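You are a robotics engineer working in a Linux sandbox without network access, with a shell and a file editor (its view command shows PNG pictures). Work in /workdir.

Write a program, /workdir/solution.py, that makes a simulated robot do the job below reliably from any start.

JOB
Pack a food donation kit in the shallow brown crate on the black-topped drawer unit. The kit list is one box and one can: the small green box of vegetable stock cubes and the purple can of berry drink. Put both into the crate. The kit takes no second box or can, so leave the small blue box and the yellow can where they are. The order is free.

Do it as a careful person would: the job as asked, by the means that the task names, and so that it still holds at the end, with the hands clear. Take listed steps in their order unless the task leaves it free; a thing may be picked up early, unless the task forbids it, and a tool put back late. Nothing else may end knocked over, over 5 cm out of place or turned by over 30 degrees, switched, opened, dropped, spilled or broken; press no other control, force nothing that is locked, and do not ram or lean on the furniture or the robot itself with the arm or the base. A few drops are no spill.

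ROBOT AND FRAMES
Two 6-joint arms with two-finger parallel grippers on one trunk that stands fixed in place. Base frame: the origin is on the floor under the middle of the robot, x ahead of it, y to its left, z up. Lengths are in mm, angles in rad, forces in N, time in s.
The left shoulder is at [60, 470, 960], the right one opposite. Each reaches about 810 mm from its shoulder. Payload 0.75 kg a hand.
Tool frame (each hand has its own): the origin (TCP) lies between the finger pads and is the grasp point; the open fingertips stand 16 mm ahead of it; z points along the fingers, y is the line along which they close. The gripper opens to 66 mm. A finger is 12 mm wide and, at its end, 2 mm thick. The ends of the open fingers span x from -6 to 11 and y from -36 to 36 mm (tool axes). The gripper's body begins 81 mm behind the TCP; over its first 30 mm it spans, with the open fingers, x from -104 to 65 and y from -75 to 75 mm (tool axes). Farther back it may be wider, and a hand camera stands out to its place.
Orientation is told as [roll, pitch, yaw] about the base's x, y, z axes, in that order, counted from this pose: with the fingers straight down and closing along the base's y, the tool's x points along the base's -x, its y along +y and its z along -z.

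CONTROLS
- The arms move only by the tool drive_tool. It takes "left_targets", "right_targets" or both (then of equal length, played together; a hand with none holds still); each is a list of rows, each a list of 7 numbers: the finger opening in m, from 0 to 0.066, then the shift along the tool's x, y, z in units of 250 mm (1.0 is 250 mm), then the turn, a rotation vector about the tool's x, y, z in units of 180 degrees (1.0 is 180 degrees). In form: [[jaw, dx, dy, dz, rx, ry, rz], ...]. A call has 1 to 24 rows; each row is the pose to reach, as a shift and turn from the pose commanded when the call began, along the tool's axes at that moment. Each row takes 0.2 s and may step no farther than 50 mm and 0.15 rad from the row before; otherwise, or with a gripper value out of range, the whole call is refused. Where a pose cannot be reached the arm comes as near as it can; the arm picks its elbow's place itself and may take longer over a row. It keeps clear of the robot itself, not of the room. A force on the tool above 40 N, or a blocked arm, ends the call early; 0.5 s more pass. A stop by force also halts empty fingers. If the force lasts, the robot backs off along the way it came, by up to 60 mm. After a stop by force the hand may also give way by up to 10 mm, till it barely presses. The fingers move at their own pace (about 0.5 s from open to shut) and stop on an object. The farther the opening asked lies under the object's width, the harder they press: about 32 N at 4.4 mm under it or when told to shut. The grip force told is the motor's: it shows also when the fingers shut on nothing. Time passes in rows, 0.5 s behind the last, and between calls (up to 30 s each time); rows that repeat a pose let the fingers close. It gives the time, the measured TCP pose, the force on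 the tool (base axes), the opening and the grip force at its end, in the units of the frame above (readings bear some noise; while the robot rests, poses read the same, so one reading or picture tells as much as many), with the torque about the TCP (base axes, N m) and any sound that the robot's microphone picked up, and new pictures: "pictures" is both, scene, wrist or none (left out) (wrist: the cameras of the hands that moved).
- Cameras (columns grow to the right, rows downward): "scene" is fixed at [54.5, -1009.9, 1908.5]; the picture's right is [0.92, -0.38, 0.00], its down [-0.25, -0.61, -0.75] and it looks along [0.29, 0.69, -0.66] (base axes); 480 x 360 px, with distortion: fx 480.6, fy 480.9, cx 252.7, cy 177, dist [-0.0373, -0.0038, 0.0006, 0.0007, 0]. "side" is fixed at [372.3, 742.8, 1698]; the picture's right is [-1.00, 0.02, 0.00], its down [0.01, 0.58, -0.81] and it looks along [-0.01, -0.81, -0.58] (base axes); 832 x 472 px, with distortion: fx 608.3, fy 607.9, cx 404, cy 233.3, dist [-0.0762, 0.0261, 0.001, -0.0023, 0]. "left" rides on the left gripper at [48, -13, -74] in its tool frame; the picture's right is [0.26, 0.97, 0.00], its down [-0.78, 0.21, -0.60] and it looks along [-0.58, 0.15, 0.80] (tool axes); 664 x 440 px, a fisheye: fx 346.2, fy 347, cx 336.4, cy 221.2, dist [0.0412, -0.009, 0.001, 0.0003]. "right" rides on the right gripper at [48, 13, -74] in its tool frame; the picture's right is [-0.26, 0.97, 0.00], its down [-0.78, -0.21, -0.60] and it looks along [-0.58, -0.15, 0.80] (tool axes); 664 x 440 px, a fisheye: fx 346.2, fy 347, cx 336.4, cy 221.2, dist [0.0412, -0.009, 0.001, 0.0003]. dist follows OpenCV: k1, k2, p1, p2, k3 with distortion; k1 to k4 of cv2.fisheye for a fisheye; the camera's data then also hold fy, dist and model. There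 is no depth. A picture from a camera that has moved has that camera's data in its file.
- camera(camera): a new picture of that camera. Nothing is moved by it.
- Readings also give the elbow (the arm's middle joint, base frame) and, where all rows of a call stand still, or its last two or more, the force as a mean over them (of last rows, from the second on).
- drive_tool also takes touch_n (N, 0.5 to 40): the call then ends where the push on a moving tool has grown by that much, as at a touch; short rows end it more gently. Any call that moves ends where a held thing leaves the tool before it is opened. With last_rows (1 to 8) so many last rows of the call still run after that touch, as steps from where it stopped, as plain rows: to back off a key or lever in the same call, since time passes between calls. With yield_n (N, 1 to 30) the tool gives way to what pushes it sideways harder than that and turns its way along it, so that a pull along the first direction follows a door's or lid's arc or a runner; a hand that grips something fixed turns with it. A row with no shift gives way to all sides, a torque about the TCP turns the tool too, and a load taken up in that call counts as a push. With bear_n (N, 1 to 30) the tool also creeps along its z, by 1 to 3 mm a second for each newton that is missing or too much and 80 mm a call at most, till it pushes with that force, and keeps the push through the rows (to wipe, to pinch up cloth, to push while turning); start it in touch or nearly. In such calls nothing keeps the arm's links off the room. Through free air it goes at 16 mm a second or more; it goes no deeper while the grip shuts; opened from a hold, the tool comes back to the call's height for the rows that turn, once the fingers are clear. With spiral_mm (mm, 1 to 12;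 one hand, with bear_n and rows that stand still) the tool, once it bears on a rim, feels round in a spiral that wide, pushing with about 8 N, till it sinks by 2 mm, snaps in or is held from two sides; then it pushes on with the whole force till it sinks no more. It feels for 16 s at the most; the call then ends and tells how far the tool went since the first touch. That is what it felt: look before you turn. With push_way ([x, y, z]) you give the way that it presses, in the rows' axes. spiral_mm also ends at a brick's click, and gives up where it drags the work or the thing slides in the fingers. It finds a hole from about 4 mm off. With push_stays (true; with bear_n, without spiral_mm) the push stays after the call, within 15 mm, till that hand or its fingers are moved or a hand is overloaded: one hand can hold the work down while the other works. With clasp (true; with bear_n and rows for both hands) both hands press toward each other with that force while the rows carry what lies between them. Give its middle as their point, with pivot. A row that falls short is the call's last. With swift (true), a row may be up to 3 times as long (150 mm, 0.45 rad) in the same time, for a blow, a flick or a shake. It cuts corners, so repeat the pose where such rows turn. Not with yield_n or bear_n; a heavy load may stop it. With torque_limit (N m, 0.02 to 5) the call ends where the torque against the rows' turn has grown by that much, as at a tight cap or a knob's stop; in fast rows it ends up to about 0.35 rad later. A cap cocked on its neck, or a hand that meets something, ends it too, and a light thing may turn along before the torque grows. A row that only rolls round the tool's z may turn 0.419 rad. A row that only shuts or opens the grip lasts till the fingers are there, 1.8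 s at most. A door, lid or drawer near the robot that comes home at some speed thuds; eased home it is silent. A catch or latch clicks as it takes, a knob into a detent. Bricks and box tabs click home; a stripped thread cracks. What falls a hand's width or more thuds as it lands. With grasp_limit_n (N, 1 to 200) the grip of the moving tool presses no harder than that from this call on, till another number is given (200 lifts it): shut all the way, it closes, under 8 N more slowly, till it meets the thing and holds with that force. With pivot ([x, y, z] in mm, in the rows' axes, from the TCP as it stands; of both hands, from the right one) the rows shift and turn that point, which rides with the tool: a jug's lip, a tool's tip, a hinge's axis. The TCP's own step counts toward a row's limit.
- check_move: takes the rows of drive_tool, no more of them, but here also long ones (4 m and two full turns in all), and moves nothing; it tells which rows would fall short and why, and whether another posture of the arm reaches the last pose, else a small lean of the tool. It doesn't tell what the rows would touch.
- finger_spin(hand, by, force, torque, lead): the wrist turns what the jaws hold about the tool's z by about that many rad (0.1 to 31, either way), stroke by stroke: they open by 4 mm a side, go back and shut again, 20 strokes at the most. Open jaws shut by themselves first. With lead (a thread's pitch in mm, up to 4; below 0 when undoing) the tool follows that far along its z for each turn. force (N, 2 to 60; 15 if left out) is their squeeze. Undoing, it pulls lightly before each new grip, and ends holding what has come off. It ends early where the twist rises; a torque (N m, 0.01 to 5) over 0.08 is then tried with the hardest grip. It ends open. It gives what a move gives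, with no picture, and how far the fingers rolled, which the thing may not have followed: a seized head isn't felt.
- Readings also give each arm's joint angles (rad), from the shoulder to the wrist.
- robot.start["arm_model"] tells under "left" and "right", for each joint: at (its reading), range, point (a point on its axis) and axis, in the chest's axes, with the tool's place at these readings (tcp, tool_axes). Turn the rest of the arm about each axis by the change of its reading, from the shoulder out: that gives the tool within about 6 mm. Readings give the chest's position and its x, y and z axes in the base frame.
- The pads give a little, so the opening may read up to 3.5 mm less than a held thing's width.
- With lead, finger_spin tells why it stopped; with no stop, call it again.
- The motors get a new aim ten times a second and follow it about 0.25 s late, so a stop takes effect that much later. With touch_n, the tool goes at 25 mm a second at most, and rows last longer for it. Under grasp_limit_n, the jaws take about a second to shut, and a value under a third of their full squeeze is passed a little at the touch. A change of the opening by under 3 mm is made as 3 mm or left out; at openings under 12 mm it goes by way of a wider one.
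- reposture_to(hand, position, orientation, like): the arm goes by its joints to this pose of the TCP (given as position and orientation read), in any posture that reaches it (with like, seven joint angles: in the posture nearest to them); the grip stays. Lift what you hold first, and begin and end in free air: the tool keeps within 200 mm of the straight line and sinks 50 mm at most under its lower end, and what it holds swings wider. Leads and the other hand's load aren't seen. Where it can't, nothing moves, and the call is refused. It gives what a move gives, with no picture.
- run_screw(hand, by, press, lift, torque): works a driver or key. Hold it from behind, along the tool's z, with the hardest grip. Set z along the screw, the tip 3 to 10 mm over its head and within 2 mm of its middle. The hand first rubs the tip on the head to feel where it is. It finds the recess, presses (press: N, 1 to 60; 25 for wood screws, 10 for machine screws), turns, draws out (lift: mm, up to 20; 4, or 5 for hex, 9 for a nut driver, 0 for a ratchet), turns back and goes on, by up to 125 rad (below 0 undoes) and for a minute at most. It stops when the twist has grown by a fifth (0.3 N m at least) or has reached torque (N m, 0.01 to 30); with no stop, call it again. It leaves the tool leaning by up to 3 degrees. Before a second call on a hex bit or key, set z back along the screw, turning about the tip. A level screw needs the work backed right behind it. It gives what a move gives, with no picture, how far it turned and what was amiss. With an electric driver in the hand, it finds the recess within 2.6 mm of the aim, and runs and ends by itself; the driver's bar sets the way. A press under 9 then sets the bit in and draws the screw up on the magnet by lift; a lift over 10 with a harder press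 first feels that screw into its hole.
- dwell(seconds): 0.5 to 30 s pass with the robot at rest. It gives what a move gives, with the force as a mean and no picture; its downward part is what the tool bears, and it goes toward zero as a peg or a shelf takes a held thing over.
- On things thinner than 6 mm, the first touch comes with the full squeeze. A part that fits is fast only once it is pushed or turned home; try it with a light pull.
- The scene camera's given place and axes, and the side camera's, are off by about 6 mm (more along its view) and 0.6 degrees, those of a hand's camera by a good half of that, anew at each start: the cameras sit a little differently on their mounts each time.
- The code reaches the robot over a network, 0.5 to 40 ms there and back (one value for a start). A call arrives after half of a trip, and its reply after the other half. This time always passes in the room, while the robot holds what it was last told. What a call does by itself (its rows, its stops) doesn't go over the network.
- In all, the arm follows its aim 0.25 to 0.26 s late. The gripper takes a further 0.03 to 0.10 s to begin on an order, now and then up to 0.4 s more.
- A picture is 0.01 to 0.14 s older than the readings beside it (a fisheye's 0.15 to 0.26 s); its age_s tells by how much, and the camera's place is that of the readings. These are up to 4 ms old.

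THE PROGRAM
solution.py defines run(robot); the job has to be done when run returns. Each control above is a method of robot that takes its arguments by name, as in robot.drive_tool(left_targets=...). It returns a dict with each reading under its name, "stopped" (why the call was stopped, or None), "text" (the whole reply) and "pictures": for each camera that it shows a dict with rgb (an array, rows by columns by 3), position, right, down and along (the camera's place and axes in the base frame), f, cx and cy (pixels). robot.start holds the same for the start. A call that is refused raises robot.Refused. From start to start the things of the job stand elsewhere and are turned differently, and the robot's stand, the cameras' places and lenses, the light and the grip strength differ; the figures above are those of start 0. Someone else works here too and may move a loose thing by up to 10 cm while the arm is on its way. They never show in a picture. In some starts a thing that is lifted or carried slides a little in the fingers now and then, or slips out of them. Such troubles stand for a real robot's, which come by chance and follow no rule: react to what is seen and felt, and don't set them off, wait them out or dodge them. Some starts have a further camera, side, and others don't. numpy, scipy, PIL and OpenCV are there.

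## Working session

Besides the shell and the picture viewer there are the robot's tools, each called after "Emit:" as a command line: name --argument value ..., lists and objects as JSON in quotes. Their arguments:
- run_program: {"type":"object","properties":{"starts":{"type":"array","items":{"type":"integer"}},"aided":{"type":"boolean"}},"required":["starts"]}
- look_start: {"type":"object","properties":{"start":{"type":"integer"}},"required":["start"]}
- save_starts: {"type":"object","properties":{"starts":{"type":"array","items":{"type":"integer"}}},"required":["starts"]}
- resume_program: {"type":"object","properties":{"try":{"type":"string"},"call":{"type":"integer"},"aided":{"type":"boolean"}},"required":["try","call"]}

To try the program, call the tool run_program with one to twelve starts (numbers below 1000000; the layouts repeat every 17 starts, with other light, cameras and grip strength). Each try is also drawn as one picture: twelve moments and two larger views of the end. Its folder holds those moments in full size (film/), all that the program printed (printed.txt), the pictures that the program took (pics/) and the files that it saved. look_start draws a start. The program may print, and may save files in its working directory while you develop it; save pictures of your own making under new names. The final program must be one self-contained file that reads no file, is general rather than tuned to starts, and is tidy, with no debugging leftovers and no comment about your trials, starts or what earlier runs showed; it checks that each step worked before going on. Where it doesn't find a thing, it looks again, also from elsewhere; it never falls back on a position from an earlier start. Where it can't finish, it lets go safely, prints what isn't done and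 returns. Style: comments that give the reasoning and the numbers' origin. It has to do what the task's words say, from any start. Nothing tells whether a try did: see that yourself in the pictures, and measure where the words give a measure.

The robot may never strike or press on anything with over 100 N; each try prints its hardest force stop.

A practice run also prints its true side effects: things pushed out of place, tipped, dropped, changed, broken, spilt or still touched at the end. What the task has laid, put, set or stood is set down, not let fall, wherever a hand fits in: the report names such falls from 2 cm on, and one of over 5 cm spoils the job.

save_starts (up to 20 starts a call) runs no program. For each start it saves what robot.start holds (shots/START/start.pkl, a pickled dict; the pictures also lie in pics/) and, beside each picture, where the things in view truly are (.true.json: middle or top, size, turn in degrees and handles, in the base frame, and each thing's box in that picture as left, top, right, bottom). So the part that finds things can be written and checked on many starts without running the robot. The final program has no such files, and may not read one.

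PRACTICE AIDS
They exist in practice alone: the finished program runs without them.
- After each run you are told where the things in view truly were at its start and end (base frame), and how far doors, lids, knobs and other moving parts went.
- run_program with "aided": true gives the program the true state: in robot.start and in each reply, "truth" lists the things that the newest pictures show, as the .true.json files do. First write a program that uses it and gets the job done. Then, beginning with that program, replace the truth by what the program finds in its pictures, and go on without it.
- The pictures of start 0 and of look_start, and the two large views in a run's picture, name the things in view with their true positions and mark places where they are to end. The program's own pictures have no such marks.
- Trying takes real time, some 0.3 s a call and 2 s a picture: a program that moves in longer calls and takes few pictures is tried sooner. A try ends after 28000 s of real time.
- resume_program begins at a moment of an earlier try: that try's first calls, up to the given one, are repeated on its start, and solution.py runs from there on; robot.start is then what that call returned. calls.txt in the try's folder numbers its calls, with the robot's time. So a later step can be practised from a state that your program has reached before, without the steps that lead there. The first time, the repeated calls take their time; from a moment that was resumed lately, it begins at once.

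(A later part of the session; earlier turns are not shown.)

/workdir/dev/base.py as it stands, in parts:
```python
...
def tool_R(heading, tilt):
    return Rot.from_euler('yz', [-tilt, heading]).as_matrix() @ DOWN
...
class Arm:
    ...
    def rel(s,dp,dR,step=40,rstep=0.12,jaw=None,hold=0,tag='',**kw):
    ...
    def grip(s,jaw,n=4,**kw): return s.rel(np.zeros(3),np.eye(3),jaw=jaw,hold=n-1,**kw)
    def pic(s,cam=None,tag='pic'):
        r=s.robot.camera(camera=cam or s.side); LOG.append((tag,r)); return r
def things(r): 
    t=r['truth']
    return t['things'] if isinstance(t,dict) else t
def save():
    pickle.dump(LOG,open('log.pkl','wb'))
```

```bash
cd /workdir; ls runs/002_start0 runs/002_start0/pics | head -40; cut -c1-200 runs/002_start0/printed.txt | grep -v "^\[{" | head -90
```

```text
runs/002_start0:
calls.txt
film
film.png
log.pkl
pics
printed.txt
solution.py

runs/002_start0/pics:
000_left.json
000_left.png
000_right.json
000_right.png
000_scene.json
000_scene.png
000_side.json
000_side.png
004_right.json
004_right.png
009_right.json
009_right.png
013_right.json
013_right.png
018_right.json
018_right.png
020_right.json
020_right.png
025_right.json
025_right.png
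027_right.json
027_right.png
032_right.json
032_right.png
034_right.json
034_right.png
040_right.json
040_right.png
042_right.json
042_right.png
/workdir/runs/002_start0 <class 'list'> [{'name': 'stock cube box', 'centre': [369.0, -260.0, 930.0], 'size': [70.0, 30.0, 50.0], 'yaw': -84.0, 'tilt': 0, 'foot_top_z': [905.0, 955.0]}, {'name': 'onio
dz120      t=2.2 p=[ 294.5 -188.9 1140. ] lag=[-0.5 -2.9  0. ] rlag=[-0.2 -0.  -0.4] F=[-7.7 -9.  -7.3] w=65.9 g=0.0 q=[0.88, 0.06, 0.0, 1.22, -0.0, 1.86, 0.0]
dz120      t=2.9 p=[ 295.4 -185.  1140.8] lag=[-0.1 -1.9  0.8] rlag=[-0.  -0.1 -0.3] F=[ -9.1 -11.6 -11.1] w=65.9 g=0.0 q=[0.88, 0.07, 0.0, 1.21, 0.0, 1.86, -0.0]
dz120      t=3.6 p=[ 295.4 -184.8 1140.9] lag=[ 0.3 -0.7  1.7] rlag=[ 0.2 -0.3 -0.2] F=[ -8.4 -10.6 -10.7] w=65.9 g=0.0 q=[0.88, 0.07, 0.0, 1.21, 0.0, 1.86, -0.0]
dz70       t=4.6 p=[ 296.4 -182.1 1081.6] lag=[ 1.7  3.2 -6.7] rlag=[-1.2  0.8 -0.1] F=[11.8 12.4  6.8] w=65.9 g=0.1 q=[0.88, 0.07, 0.0, 1.42, 0.0, 1.69, 0.0]
dz70       t=5.3 p=[ 293.1 -186.2 1088.9] lag=[-0.2  3.  -7.8] rlag=[-0.9  0.8 -0. ] F=[ 9.  14.3  6.7] w=65.9 g=0.0 q=[0.88, 0.03, 0.0, 1.44, 0.0, 1.67, 0.0]
dz70       t=6.3 p=[ 294.4 -188.  1091.7] lag=[-0.8  1.  -6.1] rlag=[-0.6  0.7  0. ] F=[-3.4 -2.  -8.1] w=65.9 g=0.0 q=[0.88, 0.03, 0.0, 1.43, 0.0, 1.68, -0.01]
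dz40       t=7.0 p=[ 295.9 -186.7 1065.7] lag=[ 0.1  0.3 -0.4] rlag=[-0.3  0.6  0.1] F=[6.9 9.2 5.6] w=65.9 g=0.1 q=[0.88, 0.03, 0.0, 1.52, 0.0, 1.59, -0.01]
dz40       t=7.8 p=[ 296.  -187.  1061.1] lag=[ 1.1 -0.7  0.7] rlag=[-0.1  0.4  0.2] F=[5.6 6.1 5. ] w=65.9 g=0.0 q=[0.88, 0.03, 0.0, 1.53, 0.0, 1.58, -0.01]
dz40       t=8.5 p=[ 295.1 -186.3 1059.8] lag=[ 1.2 -1.   0.5] rlag=[-0.1  0.2  0.2] F=[4.8 4.4 4.4] w=65.9 g=0.0 q=[0.88, 0.03, 0.0, 1.54, -0.0, 1.57, 0.0]
dict_keys(['stopped', 'text', 'taken', 'truth', 'pictures'])
taken
t: 8.5
left_position: [300.1, 470.7, 1159.4]
left_orientation: [-0.002, 0.009, 0.0]
left_wrist_force: [-1.1, -1.3, -1.1]
left_wrist_torque: [0.08, -0.24, 0.08]
left_grip_width: 65.9
left_gripper_force: 0.1
left_joint angles: [-0.005, -0.335, 0.0, 1.58, 0.002, 1.906, -0.005]
left_elbow: [18.1, 470.0, 1263.3]
right_position: [295.1, -186.3, 1059.8]
right_orientation: [-0.002, -0.003, 0.879]
right_wrist_force: [4.8, 4.4, 4.4]
right_wrist_torque: [-0.12, 0.2, 0.02]
right_grip_width: 65.9
right_gripper_force: 0.0
right_joint angles: [0.88, 0.028, 0.0, 1.539, -0.002, 1.573, 0.0]
right_elbow: [102.8, -418.2, 1258.1]
right joints allow a turn about the tool's z of: [2.967, -2.967]
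chest position: [-0.1, 0.0, 960.1]
chest axes: [[1.0, 0.0, 0.0], [0.0, 1.0, 0.0], [0.0, 0.0, 1.0]]
dz13       t=10.1 p=[ 294.3 -186.  1035.4] lag=[ 0.5 -1.   2.9] rlag=[ 0.3 -0.2  0.2] F=[3.8 3.4 5.1] w=65.9 g=0.1 q=[0.88, 0.03, 0.0, 1.62, -0.0, 1.49, 0.0]
dz13       t=10.9 p=[ 293.8 -186.  1034.9] lag=[-0.7 -1.   4.8] rlag=[ 0.4 -0.5  0.2] F=[-3.1 -3.9  0.2] w=65.9 g=0.1 q=[0.88, 0.03, 0.0, 1.62, -0.0, 1.49, 0.0]
dz13       t=11.6 p=[ 293.9 -186.  1033.4] lag=[-1.8 -1.   5.2] rlag=[ 0.3 -0.6  0.2] F=[-0.9  0.2  4.9] w=65.9 g=0.0 q=[0.88, 0.03, 0.0, 1.62, -0.0, 1.49, 0.0]
shut       t=14.4 p=[ 295.  -186.2 1031.8] lag=[-0.7 -1.2  3.6] rlag=[ 0.2 -0.5  0.1] F=[-4.2 -3.9  0. ] w=57.2 g=8.4 q=[0.88, 0.04, 0.0, 1.62, -0.0, 1.49, 0.0]
open       t=16.4 p=[ 295.1 -186.3 1031.8] lag=[-0.6 -1.3  3.6] rlag=[ 0.1 -0.6  0.1] F=[-0.2 -0.2  1. ] w=65.9 g=0.1 q=[0.88, 0.04, 0.0, 1.62, -0.0, 1.49, 0.0]
dz9        t=17.1 p=[ 295.4 -185.  1029.9] lag=[-0.2 -0.3  4.5] rlag=[ 0.3 -0.7  0.1] F=[0.7 1.  5.2] w=65.9 g=0.0 q=[0.88, 0.04, 0.0, 1.63, 0.0, 1.48, 0.0]
dz9        t=17.8 p=[ 295.2 -185.2 1029.4] lag=[-0.   0.5  4.9] rlag=[ 0.4 -0.8 -0. ] F=[1.5 1.5 5.4] w=65.9 g=0.0 q=[0.88, 0.04, 0.0, 1.63, 0.0, 1.48, 0.0]
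shut       t=20.4 p=[ 295.4 -185.7 1028.5] lag=[0.2 0.  4. ] rlag=[ 0.2 -0.6 -0. ] F=[1.5 2.7 8.1] w=59.7 g=8.3 q=[0.88, 0.04, 0.0, 1.63, 0.0, 1.48, 0.0]
open       t=21.9 p=[ 295.2 -185.9 1028. ] lag=[-0.  -0.2  3.5] rlag=[ 0.3 -0.5 -0. ] F=[1.6 1.6 4.6] w=65.6 g=0.1 q=[0.88, 0.04, 0.0, 1.63, 0.0, 1.48, 0.0]
dz5        t=22.7 p=[ 295.5 -185.8 1026.6] lag=[ 0.5 -0.   5.1] rlag=[ 0.4 -0.4 -0.1] F=[0.4 2.  5.6] w=65.6 g=0.0 q=[0.88, 0.04, 0.0, 1.64, 0.0, 1.47, 0.0]
dz5        t=23.4 p=[ 295.2 -186.1 1024.1] lag=[ 0.7 -0.1  4.2] rlag=[ 0.4 -0.4 -0.2] F=[1.3 1.7 5.7] w=65.6 g=0.0 q=[0.88, 0.04, 0.0, 1.65, 0.0, 1.46, 0.0]
shut       t=25.6 p=[ 295.2 -186.1 1023.8] lag=[ 0.7 -0.1  3.9] rlag=[ 0.4 -0.4 -0.2] F=[-0.7 -0.7  5.4] w=62.9 g=8.5 q=[0.88, 0.04, 0.0, 1.65, 0.0, 1.46, 0.0]
open       t=27.8 p=[ 295.3 -186.3 1023.8] lag=[ 0.8 -0.3  3.9] rlag=[ 0.4 -0.4 -0.2] F=[ 0.3 -0.8  1.9] w=65.9 g=0.0 q=[0.88, 0.04, 0.0, 1.65, 0.0, 1.46, 0.0]
dz1        t=28.5 p=[ 294.8 -186.6 1020. ] lag=[ 0.6 -0.9  2.9] rlag=[ 0.3 -0.4 -0.3] F=[1.4 0.8 4.7] w=65.9 g=0.0 q=[0.88, 0.04, 0.0, 1.66, 0.0, 1.45, 0.0]
dz1        t=29.2 p=[ 294.8 -186.6 1019.9] lag=[ 0.4 -1.5  1.8] rlag=[ 0.2 -0.3 -0.2] F=[-0.4 -1.5  0.9] w=65.9 g=0.0 q=[0.88, 0.04, 0.0, 1.66, 0.0, 1.45, -0.0]
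dz1        t=30.0 p=[ 294.7 -186.6 1019.9] lag=[ 0.1 -2.1  0.7] rlag=[ 0.1 -0.2 -0.1] F=[-5.8 -8.2 -3.4] w=65.9 g=0.1 q=[0.88, 0.04, 0.0, 1.66, 0.0, 1.45, -0.0]
shut       t=32.1 p=[ 294.6 -186.6 1020. ] lag=[ 0.  -2.1  0.8] rlag=[ 0.1 -0.1 -0.1] F=[-1.9 -0.3  3.3] w=65.1 g=8.9 q=[0.88, 0.04, 0.0, 1.66, 0.0, 1.45, -0.0]
open       t=33.5 p=[ 294.7 -186.5 1020. ] lag=[ 0.1 -2.   0.8] rlag=[ 0.1 -0.1 -0.1] F=[-2.3 -0.8  3.9] w=65.1 g=9.5 q=[0.88, 0.04, 0.0, 1.66, 0.0, 1.45, -0.0]
  STOP stopped in row 1 (right hand): the force on the tool changed by as much as was asked; the commanded pose now lies on the row's line, as far along as the tool got
dz-3       t=34.6 p=[ 294.9 -186.4 1020. ] lag=[-0.  -2.4  3.8] rlag=[ 0.1 -0.  -0.2] F=[-2.9 -4.9 -3.9] w=65.9 g=0.0 q=[0.88, 0.04, 0.0, 1.66, 0.0, 1.45, 0.0]
shut       t=36.8 p=[ 294.1 -187.  1020.4] lag=[-0.8 -3.   4.2] rlag=[-0.1  0.2  0.2] F=[-7.5 -8.3 -0.2] w=65.1 g=8.3 q=[0.88, 0.04, 0.0, 1.66, 0.0, 1.45, -0.01]
open       t=38.6 p=[ 294.2 -186.9 1020.4] lag=[-0.7 -2.9  4.2] rlag=[-0.2  0.2  0.2] F=[2.  0.6 1.3] w=65.1 g=8.4 q=[0.88, 0.04, 0.0, 1.66, 0.0, 1.45, -0.01]
  STOP stopped in row 1 (right hand): the force on the tool changed by as much as was asked; the commanded pose now lies on the row's line, as far along as the tool got
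dz-7       t=39.7 p=[ 294.6 -186.4 1020.1] lag=[-1.1 -3.3 11.3] rlag=[-0.4  0.2  0.3] F=[-1.6 -0.9 -2.6] w=65.1 g=8.6 q=[0.88, 0.04, 0.0, 1.66, -0.0, 1.45, -0.0]
shut       t=41.7 p=[ 294.6 -186.5 1020.1] lag=[-1.1 -3.4 11.3] rlag=[-0.4  0.2  0.3] F=[-0.9  0.8 -0.3] w=65.1 g=8.7 q=[0.88, 0.04, 0.0, 1.66, -0.0, 1.45, -0.0]
open       t=43.0 p=[ 294.6 -186.5 1020.1] lag=[-1.1 -3.4 11.3] rlag=[-0.4  0.2  0.3] F=[-0.5  0.5  0. ] w=65.1 g=8.7 q=[0.88, 0.04, 0.0, 1.66, -0.0, 1.45, -0.0]
           t=44.5 p=[ 295.  -185.3 1077. ] lag=[-1.1 -2.7  8.3] rlag=[-0.7  0.4  0.4] F=[-5.5 -5.8 -8.7] w=65.9 g=0.0 q=[0.88, 0.04, 0.0, 1.47, 0.0, 1.64, -0.0]
```

```bash
cd /workdir; cat > dev/tile.py <<'E'
import sys, cv2, numpy as np
out=sys.argv[1]; n=int(sys.argv[2]); sc=float(sys.argv[3]); fs=sys.argv[4:]
ims=[]
for f in fs:
    im=cv2.imread(f); im=cv2.resize(im,None,fx=sc,fy=sc,interpolation=cv2.INTER_AREA if sc<1 else cv2.INTER_CUBIC)
    cv2.putText(im,f.split('/')[-1][:-4],(5,15),0,0.5,(0,255,255),1); ims.append(im)
H=max(i.shape[0] for i in ims);W=max(i.shape[1] for i in ims)
M=np.zeros((H*((len(ims)+n-1)//n),W*n,3),np.uint8)
for k,i in enumerate(ims): M[k//n*H:k//n*H+i.shape[0],k%n*W:k%n*W+i.shape[1]]=i
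cv2.imwrite(out,M)
E
cd runs/002_start0/pics; python3 ../../../dev/tile.py ../../../dev/t.png 2 1 004_right.png 013_right.png 018_right.png 020_right.png
```

```text
(no output)
```

View /workdir/dev/t.png

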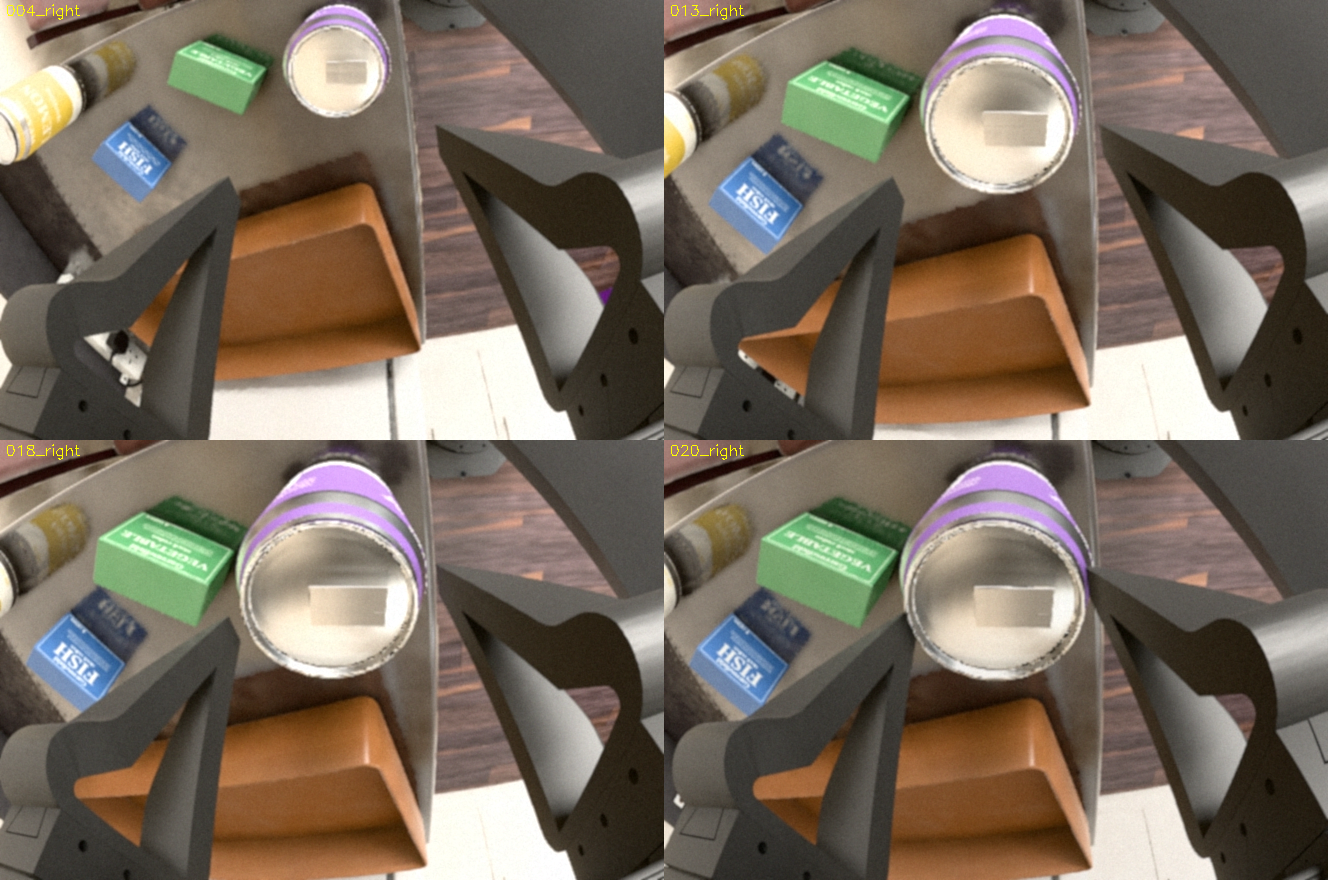

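```bash
cd /workdir; cat > dev/geo.py <<'E'
import numpy as np, cv2, pickle, json
from scipy.spatial.transform import Rotation as Rot
np.set_printoptions(precision=1, suppress=True, linewidth=200)
DOWN = np.diag([-1.0, 1.0, -1.0])
def rpy_to_R(o): return Rot.from_euler('xyz', o).as_matrix() @ DOWN
def camR(p): return np.array([p['right'],p['down'],p['along']]).T
def proj_c(p,X):
    X=np.atleast_2d(X); d=p['dist']
    if p['model']=='fisheye':
        r=np.hypot(X[:,0],X[:,1])+1e-9; th=np.arctan2(r,X[:,2]); t2=th*th
        td=th*(1+t2*(d[0]+t2*(d[1]+t2*(d[2]+t2*d[3]))))
        x=X[:,0]/r*td; y=X[:,1]/r*td
    else:
        a=X[:,0]/X[:,2]; b=X[:,1]/X[:,2]; r2=a*a+b*b; k=1+r2*(d[0]+r2*(d[1]+r2*d[4]))
        x=a*k+2*d[2]*a*b+d[3]*(r2+2*a*a); y=b*k+d[2]*(r2+2*b*b)+2*d[3]*a*b
    return np.c_[x*p['f']+p['cx'],y*p['fy']+p['cy']]
def proj(p,X): return proj_c(p,(np.atleast_2d(X)-p['position'])@camR(p))
def wire(t):
    c=np.array(t['centre'],float); s=np.array(t['size'])/2; out=[]
    c[2]=t['foot_top_z'][0]+s[2]
    if 'can' in t['name']:
        a=np.linspace(0,2*np.pi,40)
        for r,z in ((27,57.5),(33,41),(33,-50)): out.append(c+np.c_[r*np.cos(a),r*np.sin(a),z+0*a])
        return out
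    R=Rot.from_euler('z',t['yaw'],degrees=True).as_matrix()
    C=[np.array([x,y,z])*s for x in(-1,1) for y in(-1,1) for z in(-1,1)]
    for i in range(8):
        for j in range(i):
            if bin(i^j).count('1')==1: out.append(c+np.linspace(C[i],C[j],12)@R.T)
    return out
def draw(p,things,sc=1,col=(0,255,255)):
    im=cv2.resize(p['rgb'][:,:,::-1].copy(),None,fx=sc,fy=sc,interpolation=cv2.INTER_CUBIC)
    for t in things:
        if 'size' not in t or t['name']=='sticky note': continue
        for w in wire(t):
            cv2.polylines(im,[(((proj(p,w)+.5)*sc-.5)*16).astype(np.int32)],False,col,1,cv2.LINE_AA,4)
    return im
def load(s):
    d=pickle.load(open(f'/workdir/shots/{s}/start.pkl','rb'))
    T={}
    for c in d['pictures']:
        for t in json.load(open(f'/workdir/shots/{s}/pics/000_{c}.true.json'))['things']:
            if 'size' in t and t['name']!='sticky note': T[tuple(t['centre'])]=t
    return d,list(T.values())
def grid(ims,n):
    H=max(i.shape[0] for i in ims);W=max(i.shape[1] for i in ims)
    M=np.zeros((H*((len(ims)+n-1)//n),W*n,3),np.uint8)
    for k,i in enumerate(ims): M[k//n*H:k//n*H+i.shape[0],k%n*W:k%n*W+i.shape[1]]=i
    return M
E
cat > dev/o1.py <<'E'
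from geo import *
ims=[]
for s in (0,1,3,5,7,12):
    d,T=load(s); ims.append(draw(d['pictures']['left' if s==7 else 'right'],T))
cv2.imwrite('t.png',grid(ims,3))
for s in range(17):
    d,T=load(s)
    for side in ['right']:
        p=d['pictures'][side]; R=rpy_to_R(d[side+'_orientation'])
        print(s,R.T@(p['position']-d[side+'_position']),np.round(R.T@p['along'],3).tolist(),p['f'],p['fy'],p['cx'],p['cy'],p['dist'].tolist(),p['rgb'].shape,d['pictures']['side']['rgb'].shape)
E
cd dev; python3 o1.py
```

```text
0 [ 48.5  13.2 -73.9] [-0.578, -0.154, 0.801] 346.2 347.0 336.4 221.2 [0.0412, -0.009, 0.001, 0.0003] (440, 664, 3) (472, 832, 3)
1 [ 48.3  12.1 -74.3] [-0.577, -0.151, 0.802] 346.2 347.0 336.4 221.2 [0.0412, -0.009, 0.001, 0.0003] (440, 664, 3) (472, 832, 3)
2 [ 47.9  12.3 -74.2] [-0.576, -0.152, 0.803] 346.2 347.0 336.4 221.2 [0.0412, -0.009, 0.001, 0.0003] (440, 664, 3) (472, 832, 3)
3 [ 48.1  12.4 -74. ] [-0.576, -0.152, 0.803] 346.2 347.0 336.4 221.2 [0.0412, -0.009, 0.001, 0.0003] (440, 664, 3) (472, 832, 3)
4 [ 48.3  13.5 -73.9] [-0.576, -0.153, 0.803] 346.2 347.0 336.4 221.2 [0.0412, -0.009, 0.001, 0.0003] (440, 664, 3) (472, 832, 3)
5 [ 48.6  13.4 -74.3] [-0.577, -0.151, 0.803] 346.2 347.0 336.4 221.2 [0.0412, -0.009, 0.001, 0.0003] (440, 664, 3) (472, 832, 3)
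6 [ 47.7  13.1 -74. ] [-0.577, -0.152, 0.803] 346.2 347.0 336.4 221.2 [0.0412, -0.009, 0.001, 0.0003] (440, 664, 3) (472, 832, 3)
7 [ 48.7  12.4 -74. ] [-0.576, -0.155, 0.803] 346.2 347.0 336.4 221.2 [0.0412, -0.009, 0.001, 0.0003] (440, 664, 3) (472, 832, 3)
8 [ 48.2  12.5 -74.5] [-0.577, -0.152, 0.803] 346.2 347.0 336.4 221.2 [0.0412, -0.009, 0.001, 0.0003] (440, 664, 3) (472, 832, 3)
9 [ 49.3  13.2 -74.3] [-0.577, -0.154, 0.802] 346.2 347.0 336.4 221.2 [0.0412, -0.009, 0.001, 0.0003] (440, 664, 3) (472, 832, 3)
10 [ 48.   13.2 -74.2] [-0.577, -0.153, 0.803] 346.2 347.0 336.4 221.2 [0.0412, -0.009, 0.001, 0.0003] (440, 664, 3) (472, 832, 3)
11 [ 48.2  13.4 -74.4] [-0.576, -0.154, 0.803] 346.2 347.0 336.4 221.2 [0.0412, -0.009, 0.001, 0.0003] (440, 664, 3) (472, 832, 3)
12 [ 48.3  13.8 -74.2] [-0.576, -0.156, 0.803] 346.2 347.0 336.4 221.2 [0.0412, -0.009, 0.001, 0.0003] (440, 664, 3) (472, 832, 3)
13 [ 47.9  12.4 -74.2] [-0.577, -0.154, 0.802] 346.2 347.0 336.4 221.2 [0.0412, -0.009, 0.001, 0.0003] (440, 664, 3) (472, 832, 3)
14 [ 48.3  12.4 -74.3] [-0.576, -0.152, 0.803] 346.2 347.0 336.4 221.2 [0.0412, -0.009, 0.001, 0.0003] (440, 664, 3) (472, 832, 3)
15 [ 48.3  12.1 -74. ] [-0.576, -0.153, 0.803] 346.2 347.0 336.4 221.2 [0.0412, -0.009, 0.001, 0.0003] (440, 664, 3) (472, 832, 3)
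16 [ 48.8  12.1 -74.3] [-0.577, -0.153, 0.803] 346.2 347.0 336.4 221.2 [0.0412, -0.009, 0.001, 0.0003] (440, 664, 3) (472, 832, 3)
```

View /workdir/dev/t.png

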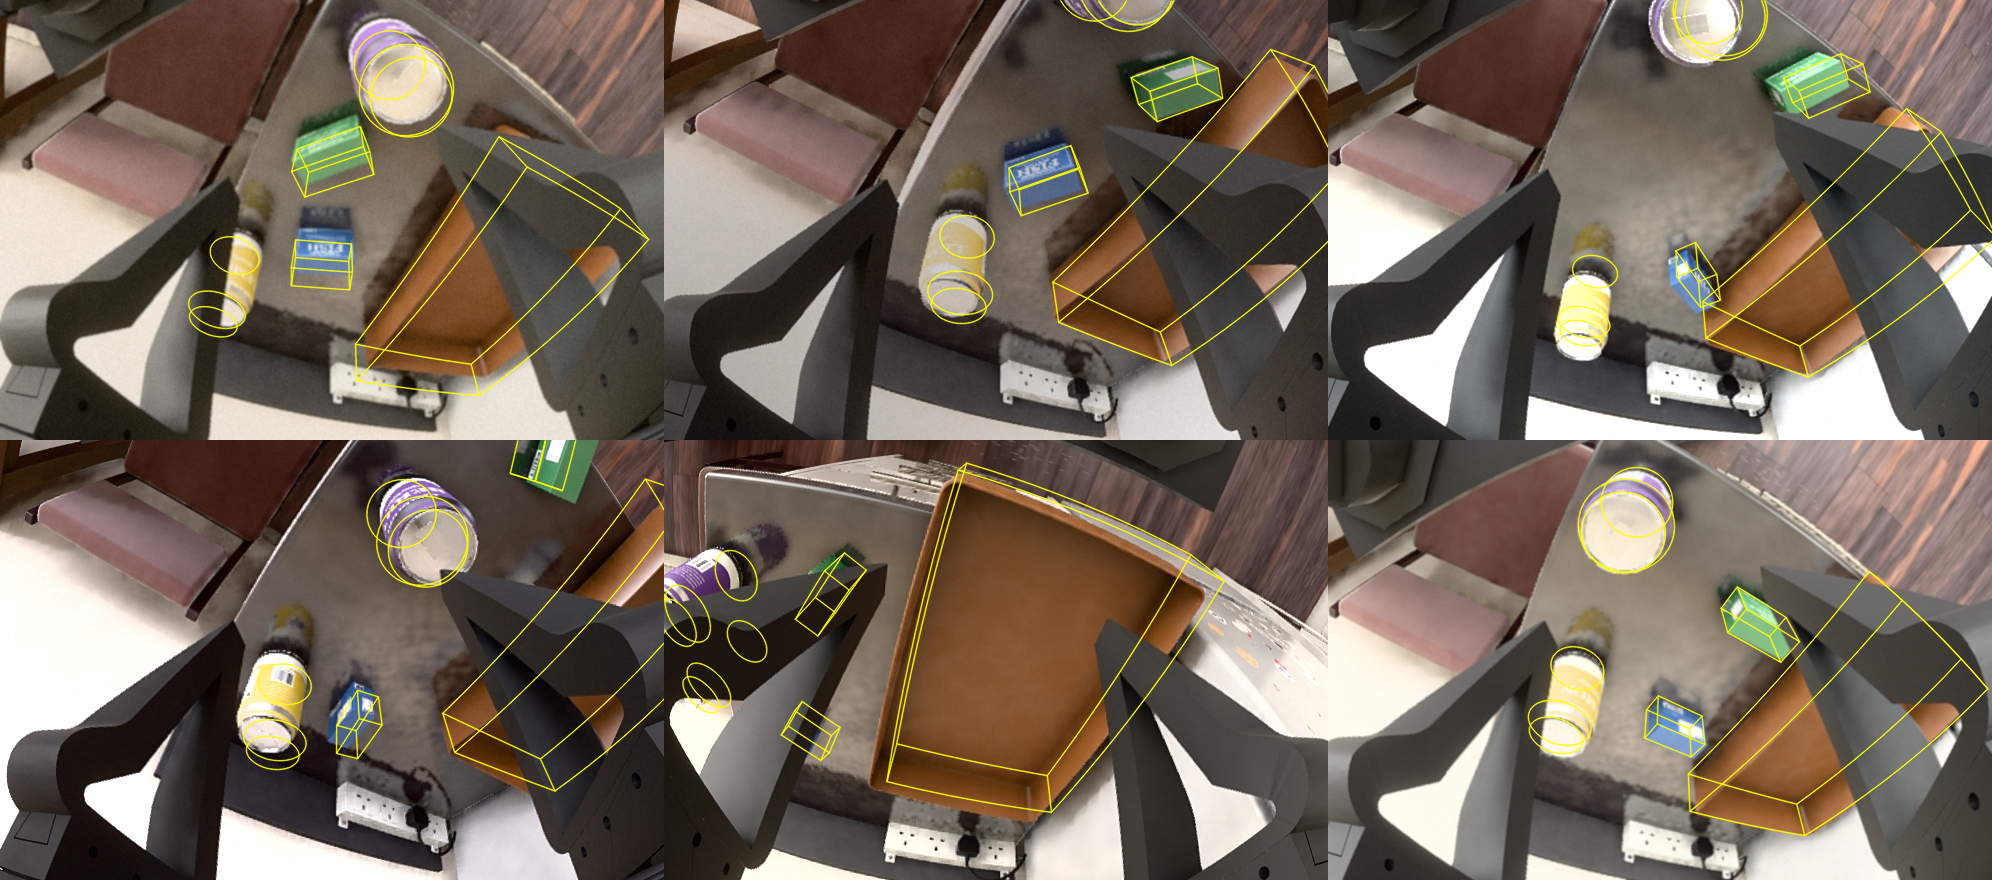

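```bash
cd /workdir; cat dev/base.py > solution.py; cat >> solution.py <<'E'
def run(robot):
    try: go(robot)
    finally: save()
def go(robot):
    a=Arm(robot,'right')
    def can(show=True):
        r=a.pic()
        t=min([t for t in things(r) if t['name']=='drink can'],key=lambda t:np.hypot(*(np.array(t['centre'])-a.p)[:2]))
        if show: print('      CAN',t['centre'],'yaw',t['yaw'],'tilt',t['tilt'],t['foot_top_z'])
        return np.array(t['centre'])
    c=can(); c[2]=1020
    h=np.arctan2(*(c-a.sh)[1::-1]); u=np.array([np.cos(h),np.sin(h),0])
    R=tool_R(h,np.radians(50))
    up=np.array([0,0,1.])
    off=-5*u
    a.go(c+off+100*up,R,tag='over')
    a.go(c+off+40*up,R,it=3,tag='pre'); can()
    for dz in (8,4,0):
        a.go(c+off+dz*up,R,it=2,tag=f'dz{dz}',step=10); can()
        a.grip(0.0,n=2,tag='shut'); can()
        a.rel(30*up,np.eye(3),step=10,tag='lift'); can()
        robot.dwell(seconds=5); can()
        a.rel(-30*up,np.eye(3),step=10,tag='down'); c=can(); c[2]=1020
        a.grip(0.066,tag='open'); can()
    for k in range(6):
        a.rel(-5*up,np.eye(3),step=5,tag='push'); can()
    a.grip(0.0,n=2,tag='shut'); can()
    a.rel(30*up,np.eye(3),step=10,tag='lift'); can()
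    a.rel(-30*up,np.eye(3),step=10,tag='down'); can()
    a.grip(0.066,n=8,tag='open'); can()
    for k in range(6):
        a.rel(10*up,np.eye(3),step=5,tag='up'); can()
E
```

```text
(no output)
```

Emit:
run_program --starts '[0]' --aided true

```text
start 0: the program ran to its end; ended at 62 s after 77 calls; force stops 0; side effects: none; picture: runs/003_start0/film.png
truly, at the start (base frame, mm): stock cube box middle [369.0, -260.0, 930.0], turned -84.0 degrees; onion tray middle [629.0, -98.0, 940.0], turned 54.0 degrees; drink can middle [295.0, -186.0, 962.0], turned -146.0 degrees; stock cube box middle [500.0, -310.0, 930.0], turned -110.0 degrees; drink can middle [475.0, -423.0, 962.0], turned -143.0 degrees
truly, at the end (base frame, mm): stock cube box middle [369.0, -260.0, 930.0], turned -84.0 degrees; onion tray middle [629.0, -98.0, 940.0], turned 54.0 degrees; drink can middle [280.0, -177.0, 962.0], turned -151.0 degrees; stock cube box middle [500.0, -310.0, 930.0], turned -110.0 degrees; drink can middle [475.0, -423.0, 962.0], turned -143.0 degrees; top kitchen drawer middle [556.0, -151.0, 784.0], slid to 0.0 (shut 0.0, open 400.0)
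truly, parts that move: top kitchen drawer slides from 0 (shut) to 400 (open) mm: 0 at the start, 0 to 0 on the way, 0 at the end; second kitchen drawer slides from 0 (shut) to 400 (open) mm: 0 at the start, 0 to 0 on the way, 0 at the end
1.4  1.1 -0.4] F=[-0.6  0.   5.9] w=65.9 g=0.1 q=[0.92, -0.4, 0.0, 2.45, -0.12, 0.21, 0.15]
      CAN [281.0, -177.0, 962.0] yaw -151.0 tilt 0 [905.0, 1020.0]
shut       t=50.4 p=[ 282.1 -187.8  993.7] lag=[  1.7  -2.1 -13.4] rlag=[-1.2  0.9 -0.3] F=[-0.1 -0.4  8.3] w=65.3 g=31.4 q=[0.92, -0.4, 0.0, 2.45, -0.12, 0.21, 0.15]
      CAN [281.0, -177.0, 962.0] yaw -151.0 tilt 0 [905.0, 1020.0]
lift       t=51.6 p=[ 280.7 -189.1 1004.3] lag=[  0.3  -3.4 -32.8] rlag=[-3.2  2.6 -0.6] F=[  2.6   2.2 -13.8] w=65.1 g=32.1 q=[0.92, -0.41, 0.0, 2.4, -0.09, 0.32, 0.12]
      CAN [280.0, -179.0, 973.0] yaw -152.0 tilt 1 [915.0, 1031.0]
down       t=52.8 p=[ 281.5 -188.4  993.7] lag=[  1.1  -2.7 -13.4] rlag=[-1.2  0.9 -0.5] F=[-0.6 -2.3  7.6] w=65.3 g=32.0 q=[0.92, -0.4, 0.0, 2.45, -0.14, 0.21, 0.16]
      CAN [280.0, -177.0, 963.0] yaw -151.0 tilt 0 [905.0, 1020.0]
open       t=56.2 p=[ 281.2 -188.1  993.6] lag=[  0.8  -2.4 -13.5] rlag=[-1.1  1.1 -0.3] F=[ 0.3  0.6 -0.7] w=65.9 g=0.0 q=[0.92, -0.4, 0.0, 2.45, -0.12, 0.21, 0.14]
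      CAN [280.0, -177.0, 962.0] yaw -151.0 tilt 0 [905.0, 1020.0]
up         t=57.2 p=[ 280.9 -188.1  995.6] lag=[  0.5  -2.4 -21.5] rlag=[-2.3  1.5 -0.6] F=[-1.2 -3.1 -7.2] w=65.9 g=0.1 q=[0.93, -0.4, 0.0, 2.43, -0.15, 0.25, 0.17]
      CAN [280.0, -177.0, 962.0] yaw -151.0 tilt 0 [905.0, 1020.0]
up         t=58.1 p=[ 281.  -187.5  999.9] lag=[  0.6  -1.8 -27.2] rlag=[-2.8  2.1 -0.5] F=[  1.4   1.2 -10.1] w=65.9 g=0.0 q=[0.93, -0.4, 0.0, 2.41, -0.12, 0.29, 0.15]
      CAN [280.0, -177.0, 962.0] yaw -151.0 tilt 0 [905.0, 1020.0]
up         t=59.1 p=[ 281.2 -186.7 1010.3] lag=[  0.8  -1.  -26.8] rlag=[-2.7  2.1 -0.4] F=[ 2.1  4.2 -9.2] w=65.9 g=0.0 q=[0.93, -0.42, 0.0, 2.39, -0.1, 0.33, 0.13]
      CAN [280.0, -177.0, 962.0] yaw -151.0 tilt 0 [905.0, 1020.0]
up         t=60.0 p=[ 281.7 -186.5 1020.2] lag=[  1.3  -0.8 -26.9] rlag=[-2.8  2.1 -0.6] F=[ 1.8  1.9 -9.3] w=65.9 g=0.1 q=[0.93, -0.43, 0.0, 2.36, -0.09, 0.37, 0.12]
      CAN [280.0, -177.0, 962.0] yaw -151.0 tilt 0 [905.0, 1020.0]
up         t=61.0 p=[ 282.2 -185.5 1030.4] lag=[  1.8   0.2 -26.7] rlag=[-2.8  2.1 -0.4] F=[ 1.6  4.  -9.2] w=65.9 g=0.0 q=[0.93, -0.44, 0.0, 2.33, -0.08, 0.41, 0.11]
      CAN [280.0, -177.0, 962.0] yaw -151.0 tilt 0 [905.0, 1020.0]
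up         t=62.0 p=[ 282.7 -185.5 1040.4] lag=[  2.3   0.2 -26.7] rlag=[-2.8  2.1 -0.6] F=[ 2.9  3.  -8.9] w=65.9 g=0.1 q=[0.93, -0.45, 0.0, 2.3, -0.08, 0.44, 0.11]
      CAN [280.0, -177.0, 962.0] yaw -151.0 tilt 0 [905.0, 1020.0]
```

```bash
cd /workdir; d=$(ls -d runs/* | tail -1); echo $d; sed 's/rlag=\[[^]]*\]//; s/q=.*//' $d/printed.txt | awk '{printf "%s%s", (/CAN/?"":"\n"), $0}' | tr -s ' '
```

```text
runs/003_start0
 CAN [295.0, -186.0, 962.0] yaw -146.0 tilt 0 [905.0, 1020.0]
over t=2.8 p=[ 292.6 -188.2 1114.2] lag=[ 0.8 1.7 -5.8] F=[ 5.7 11.4 6.3] w=65.9 g=0.0 
pre t=3.7 p=[ 290.1 -190.4 1063.8] lag=[-0.9 1.1 -2. ] F=[3.7 7.2 4.6] w=65.9 g=0.0 
pre t=4.5 p=[ 291.3 -191.1 1063.2] lag=[-1.4 -0.1 1.2] F=[-2.1 -1.8 -0.6] w=65.9 g=0.0 
pre t=5.2 p=[ 292.6 -191.4 1060.9] lag=[-0.6 -1.7 2.1] F=[-3.1 -5.6 -2.4] w=65.9 g=0.1 CAN [295.0, -186.0, 962.0] yaw -146.0 tilt 0 [905.0, 1020.0]
dz8 t=6.7 p=[ 293.1 -188.2 1031.1] lag=[ 0.6 -0. 5.2] F=[-0.2 -0.8 8.3] w=65.9 g=0.1 
dz8 t=7.5 p=[ 293.3 -190.1 1027.1] lag=[ 2.1 -0.3 4.3] F=[2.8 0.5 6.5] w=65.9 g=0.1 CAN [294.0, -186.0, 963.0] yaw -146.0 tilt 0 [905.0, 1020.0]
shut t=8.7 p=[ 293.6 -190. 1027.5] lag=[ 2.4 -0.2 4.7] F=[2.3 3.3 5.4] w=57.5 g=31.9 CAN [292.0, -185.0, 963.0] yaw -146.0 tilt 2 [904.0, 1022.0]
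 STOP stopped in row 3 (right hand): the held thing left the tool; the commanded pose is now the measured one
lift t=10.4 p=[ 292.6 -191.8 1044. ] lag=[ 1.4 -2. -8.8] F=[3.5 0.9 3.5] w=0.0 g=25.5 CAN [293.0, -185.0, 962.0] yaw -147.0 tilt 0 [905.0, 1020.0] CAN [293.0, -185.0, 962.0] yaw -147.0 tilt 0 [905.0, 1020.0]
down t=17.1 p=[ 293.8 -188.8 1033.7] lag=[ 2.6 1. 10.9] F=[ 2.1 2.2 18.2] w=0.0 g=24.7 CAN [293.0, -185.0, 962.0] yaw -147.0 tilt 0 [905.0, 1020.0]
open t=18.9 p=[ 292.3 -191.4 1021.2] lag=[ 1.1 -1.6 -1.6] F=[0. 0.5 4.9] w=65.9 g=0.1 CAN [292.0, -185.0, 963.0] yaw -147.0 tilt 0 [905.0, 1020.0]
dz4 t=19.7 p=[ 290.7 -190.9 1020.3] lag=[ 2. -3.6 -5.3] F=[ 1.5 -3.2 3.7] w=65.9 g=0.0 
dz4 t=20.4 p=[ 289.9 -188.9 1021.3] lag=[ 2.1 -3.7 -8. ] F=[3.3 2.6 4.5] w=65.9 g=0.0 CAN [290.0, -183.0, 963.0] yaw -147.0 tilt 1 [905.0, 1021.0]
shut t=21.6 p=[ 289.5 -188.2 1022.1] lag=[ 1.7 -3. -7.2] F=[ 2.5 -0.7 0.7] w=61.3 g=31.7 CAN [288.0, -181.0, 963.0] yaw -148.0 tilt 1 [905.0, 1021.0]
 STOP stopped in row 3 (right hand): the held thing left the tool; the commanded pose is now the measured one
lift t=23.4 p=[ 289.5 -186.2 1041.8] lag=[ 1.7 -1. -17.5] F=[2.7 1.1 3.8] w=0.0 g=24.7 CAN [288.0, -182.0, 962.0] yaw -148.0 tilt 0 [905.0, 1020.0] CAN [288.0, -182.0, 962.0] yaw -148.0 tilt 0 [905.0, 1020.0]
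down t=30.1 p=[ 291.2 -183.1 1033.5] lag=[3.4 2.1 4.2] F=[-0.6 -2. 18.5] w=0.0 g=25.1 CAN [288.0, -182.0, 962.0] yaw -148.0 tilt 0 [905.0, 1020.0]
open t=31.9 p=[ 291.3 -185.8 1018.4] lag=[ 3.5 -0.6 -10.9] F=[ 1. -1.2 4.6] w=65.9 g=0.1 CAN [288.0, -182.0, 962.0] yaw -148.0 tilt 0 [905.0, 1020.0]
dz0 t=32.7 p=[ 285.7 -185.4 1013.8] lag=[ 4.4 -0.1 -17.1] F=[5.9 7.5 1.1] w=65.9 g=0.7 
dz0 t=33.5 p=[ 284.1 -186. 1014.4] lag=[ 3.7 -0.3 -22.7] F=[10.2 9.2 -0.1] w=65.9 g=0.5 CAN [282.0, -179.0, 963.0] yaw -149.0 tilt 1 [905.0, 1021.0]
shut t=34.6 p=[ 284. -186.5 1014.8] lag=[ 3.6 -0.8 -22.3] F=[ 8.4 6.5 -0.4] w=65.1 g=30.7 CAN [282.0, -180.0, 963.0] yaw -150.0 tilt 1 [905.0, 1021.0]
lift t=35.8 p=[ 282. -186.2 1035.7] lag=[ 1.6 -0.5 -31.4] F=[ 1.5 3.9 -13.7] w=65.1 g=30.6 CAN [281.0, -180.0, 984.0] yaw -150.0 tilt 1 [926.0, 1042.0] CAN [281.0, -180.0, 986.0] yaw -150.0 tilt 1 [928.0, 1045.0]
down t=42.5 p=[ 280.3 -187.5 1022.3] lag=[ -0.1 -1.8 -14.8] F=[-0.4 -0.5 4.5] w=65.1 g=30.8 CAN [280.0, -180.0, 971.0] yaw -149.0 tilt 2 [912.0, 1029.0]
open t=44.7 p=[ 280.6 -188. 1021.8] lag=[ 0.2 -2.3 -15.3] F=[0.3 1.6 0.6] w=65.9 g=0.1 CAN [283.0, -179.0, 963.0] yaw -152.0 tilt 1 [905.0, 1021.0]
push t=45.5 p=[ 281.8 -186.8 1019.9] lag=[ 1.4 -1.1 -12.2] F=[ 0.6 -1. 9.2] w=65.9 g=0.1 CAN [282.0, -178.0, 963.0] yaw -151.0 tilt 0 [905.0, 1020.0]
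push t=46.2 p=[ 281.8 -187.8 1015.2] lag=[ 1.4 -2.1 -11.9] F=[-0.2 -0.4 7.7] w=65.9 g=0.0 CAN [281.0, -178.0, 963.0] yaw -151.0 tilt 0 [905.0, 1020.0]
push t=47.0 p=[ 281.7 -188.1 1009.3] lag=[ 1.3 -2.4 -12.8] F=[ 0.5 -2.3 7.8] w=65.9 g=0.0 CAN [281.0, -177.0, 962.0] yaw -151.0 tilt 0 [905.0, 1020.0]
push t=47.8 p=[ 281.6 -188.1 1005.6] lag=[ 1.2 -2.4 -11.5] F=[-1. 0. 6.7] w=65.9 g=0.1 CAN [281.0, -177.0, 963.0] yaw -151.0 tilt 0 [905.0, 1020.0]
push t=48.5 p=[ 282.4 -187.2 1000. ] lag=[ 2. -1.5 -12.1] F=[-1.4 0.4 7.6] w=65.9 g=0.1 CAN [281.0, -177.0, 962.0] yaw -151.0 tilt 0 [905.0, 1020.0]
push t=49.3 p=[ 282.1 -187.9 993.9] lag=[ 1.7 -2.2 -13.2] F=[-0.6 0. 5.9] w=65.9 g=0.1 CAN [281.0, -177.0, 962.0] yaw -151.0 tilt 0 [905.0, 1020.0]
shut t=50.4 p=[ 282.1 -187.8 993.7] lag=[ 1.7 -2.1 -13.4] F=[-0.1 -0.4 8.3] w=65.3 g=31.4 CAN [281.0, -177.0, 962.0] yaw -151.0 tilt 0 [905.0, 1020.0]
lift t=51.6 p=[ 280.7 -189.1 1004.3] lag=[ 0.3 -3.4 -32.8] F=[ 2.6 2.2 -13.8] w=65.1 g=32.1 CAN [280.0, -179.0, 973.0] yaw -152.0 tilt 1 [915.0, 1031.0]
down t=52.8 p=[ 281.5 -188.4 993.7] lag=[ 1.1 -2.7 -13.4] F=[-0.6 -2.3 7.6] w=65.3 g=32.0 CAN [280.0, -177.0, 963.0] yaw -151.0 tilt 0 [905.0, 1020.0]
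open t=56.2 p=[ 281.2 -188.1 993.6] lag=[ 0.8 -2.4 -13.5] F=[ 0.3 0.6 -0.7] w=65.9 g=0.0 CAN [280.0, -177.0, 962.0] yaw -151.0 tilt 0 [905.0, 1020.0]
up t=57.2 p=[ 280.9 -188.1 995.6] lag=[ 0.5 -2.4 -21.5] F=[-1.2 -3.1 -7.2] w=65.9 g=0.1 CAN [280.0, -177.0, 962.0] yaw -151.0 tilt 0 [905.0, 1020.0]
up t=58.1 p=[ 281. -187.5 999.9] lag=[ 0.6 -1.8 -27.2] F=[ 1.4 1.2 -10.1] w=65.9 g=0.0 CAN [280.0, -177.0, 962.0] yaw -151.0 tilt 0 [905.0, 1020.0]
up t=59.1 p=[ 281.2 -186.7 1010.3] lag=[ 0.8 -1. -26.8] F=[ 2.1 4.2 -9.2] w=65.9 g=0.0 CAN [280.0, -177.0, 962.0] yaw -151.0 tilt 0 [905.0, 1020.0]
up t=60.0 p=[ 281.7 -186.5 1020.2] lag=[ 1.3 -0.8 -26.9] F=[ 1.8 1.9 -9.3] w=65.9 g=0.1 CAN [280.0, -177.0, 962.0] yaw -151.0 tilt 0 [905.0, 1020.0]
up t=61.0 p=[ 282.2 -185.5 1030.4] lag=[ 1.8 0.2 -26.7] F=[ 1.6 4. -9.2] w=65.9 g=0.0 CAN [280.0, -177.0, 962.0] yaw -151.0 tilt 0 [905.0, 1020.0]
up t=62.0 p=[ 282.7 -185.5 1040.4] lag=[ 2.3 0.2 -26.7] F=[ 2.9 3. -8.9] w=65.9 g=0.1 CAN [280.0, -177.0, 962.0] yaw -151.0 tilt 0 [905.0, 1020.0]
```

Emit:
save_starts --starts '[17,18,19,20,21,22,23,24,25,26,27,28,29,30,31,32,33,34,35,36]'

```text
shots/17: start.pkl, pics/000_scene.true.json, pics/000_right.true.json, pics/000_left.true.json, pics/000_side.true.json
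shots/18: start.pkl, pics/000_scene.true.json, pics/000_right.true.json, pics/000_left.true.json, pics/000_side.true.json
shots/19: start.pkl, pics/000_scene.true.json, pics/000_right.true.json, pics/000_left.true.json, pics/000_side.true.json
shots/20: start.pkl, pics/000_scene.true.json, pics/000_right.true.json, pics/000_left.true.json, pics/000_side.true.json
shots/21: start.pkl, pics/000_scene.true.json, pics/000_right.true.json, pics/000_left.true.json, pics/000_side.true.json
shots/22: start.pkl, pics/000_scene.true.json, pics/000_right.true.json, pics/000_left.true.json, pics/000_side.true.json
shots/23: start.pkl, pics/000_scene.true.json, pics/000_right.true.json, pics/000_left.true.json, pics/000_side.true.json
shots/24: start.pkl, pics/000_scene.true.json, pics/000_right.true.json, pics/000_left.true.json, pics/000_side.true.json
shots/25: start.pkl, pics/000_scene.true.json, pics/000_right.true.json, pics/000_left.true.json, pics/000_side.true.json
shots/26: start.pkl, pics/000_scene.true.json, pics/000_right.true.json, pics/000_left.true.json, pics/000_side.true.json
shots/27: start.pkl, pics/000_scene.true.json, pics/000_right.true.json, pics/000_left.true.json, pics/000_side.true.json
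shots/28: start.pkl, pics/000_scene.true.json, pics/000_right.true.json, pics/000_left.true.json, pics/000_side.true.json
shots/29: start.pkl, pics/000_scene.true.json, pics/000_right.true.json, pics/000_left.true.json, pics/000_side.true.json
shots/30: start.pkl, pics/000_scene.true.json, pics/000_right.true.json, pics/000_left.true.json, pics/000_side.true.json
shots/31: start.pkl, pics/000_scene.true.json, pics/000_right.true.json, pics/000_left.true.json, pics/000_side.true.json
shots/32: start.pkl, pics/000_scene.true.json, pics/000_right.true.json, pics/000_left.true.json, pics/000_side.true.json
shots/33: start.pkl, pics/000_scene.true.json, pics/000_right.true.json, pics/000_left.true.json, pics/000_side.true.json
shots/34: start.pkl, pics/000_scene.true.json, pics/000_right.true.json, pics/000_left.true.json, pics/000_side.true.json
shots/35: start.pkl, pics/000_scene.true.json, pics/000_right.true.json, pics/000_left.true.json, pics/000_side.true.json
shots/36: start.pkl, pics/000_scene.true.json, pics/000_right.true.json, pics/000_left.true.json, pics/000_side.true.json
```

Emit:
save_starts --starts '[37,38,39,40,41,42,43,44,45,46,47,48,49,50,51,52,53,54,55,56]'

```text
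shots/37: start.pkl, pics/000_scene.true.json, pics/000_right.true.json, pics/000_left.true.json, pics/000_side.true.json
shots/38: start.pkl, pics/000_scene.true.json, pics/000_right.true.json, pics/000_left.true.json, pics/000_side.true.json
shots/39: start.pkl, pics/000_scene.true.json, pics/000_right.true.json, pics/000_left.true.json, pics/000_side.true.json
shots/40: start.pkl, pics/000_scene.true.json, pics/000_right.true.json, pics/000_left.true.json, pics/000_side.true.json
shots/41: start.pkl, pics/000_scene.true.json, pics/000_right.true.json, pics/000_left.true.json, pics/000_side.true.json
shots/42: start.pkl, pics/000_scene.true.json, pics/000_right.true.json, pics/000_left.true.json, pics/000_side.true.json
shots/43: start.pkl, pics/000_scene.true.json, pics/000_right.true.json, pics/000_left.true.json, pics/000_side.true.json
shots/44: start.pkl, pics/000_scene.true.json, pics/000_right.true.json, pics/000_left.true.json, pics/000_side.true.json
shots/45: start.pkl, pics/000_scene.true.json, pics/000_right.true.json, pics/000_left.true.json, pics/000_side.true.json
shots/46: start.pkl, pics/000_scene.true.json, pics/000_right.true.json, pics/000_left.true.json, pics/000_side.true.json
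shots/47: start.pkl, pics/000_scene.true.json, pics/000_right.true.json, pics/000_left.true.json, pics/000_side.true.json
shots/48: start.pkl, pics/000_scene.true.json, pics/000_right.true.json, pics/000_left.true.json, pics/000_side.true.json
shots/49: start.pkl, pics/000_scene.true.json, pics/000_right.true.json, pics/000_left.true.json, pics/000_side.true.json
shots/50: start.pkl, pics/000_scene.true.json, pics/000_right.true.json, pics/000_left.true.json, pics/000_side.true.json
shots/51: start.pkl, pics/000_scene.true.json, pics/000_right.true.json, pics/000_left.true.json, pics/000_side.true.json
shots/52: start.pkl, pics/000_scene.true.json, pics/000_right.true.json, pics/000_left.true.json, pics/000_side.true.json
shots/53: start.pkl, pics/000_scene.true.json, pics/000_right.true.json, pics/000_left.true.json, pics/000_side.true.json
shots/54: start.pkl, pics/000_scene.true.json, pics/000_right.true.json, pics/000_left.true.json, pics/000_side.true.json
shots/55: start.pkl, pics/000_scene.true.json, pics/000_right.true.json, pics/000_left.true.json, pics/000_side.true.json
shots/56: start.pkl, pics/000_scene.true.json, pics/000_right.true.json, pics/000_left.true.json, pics/000_side.true.json
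```

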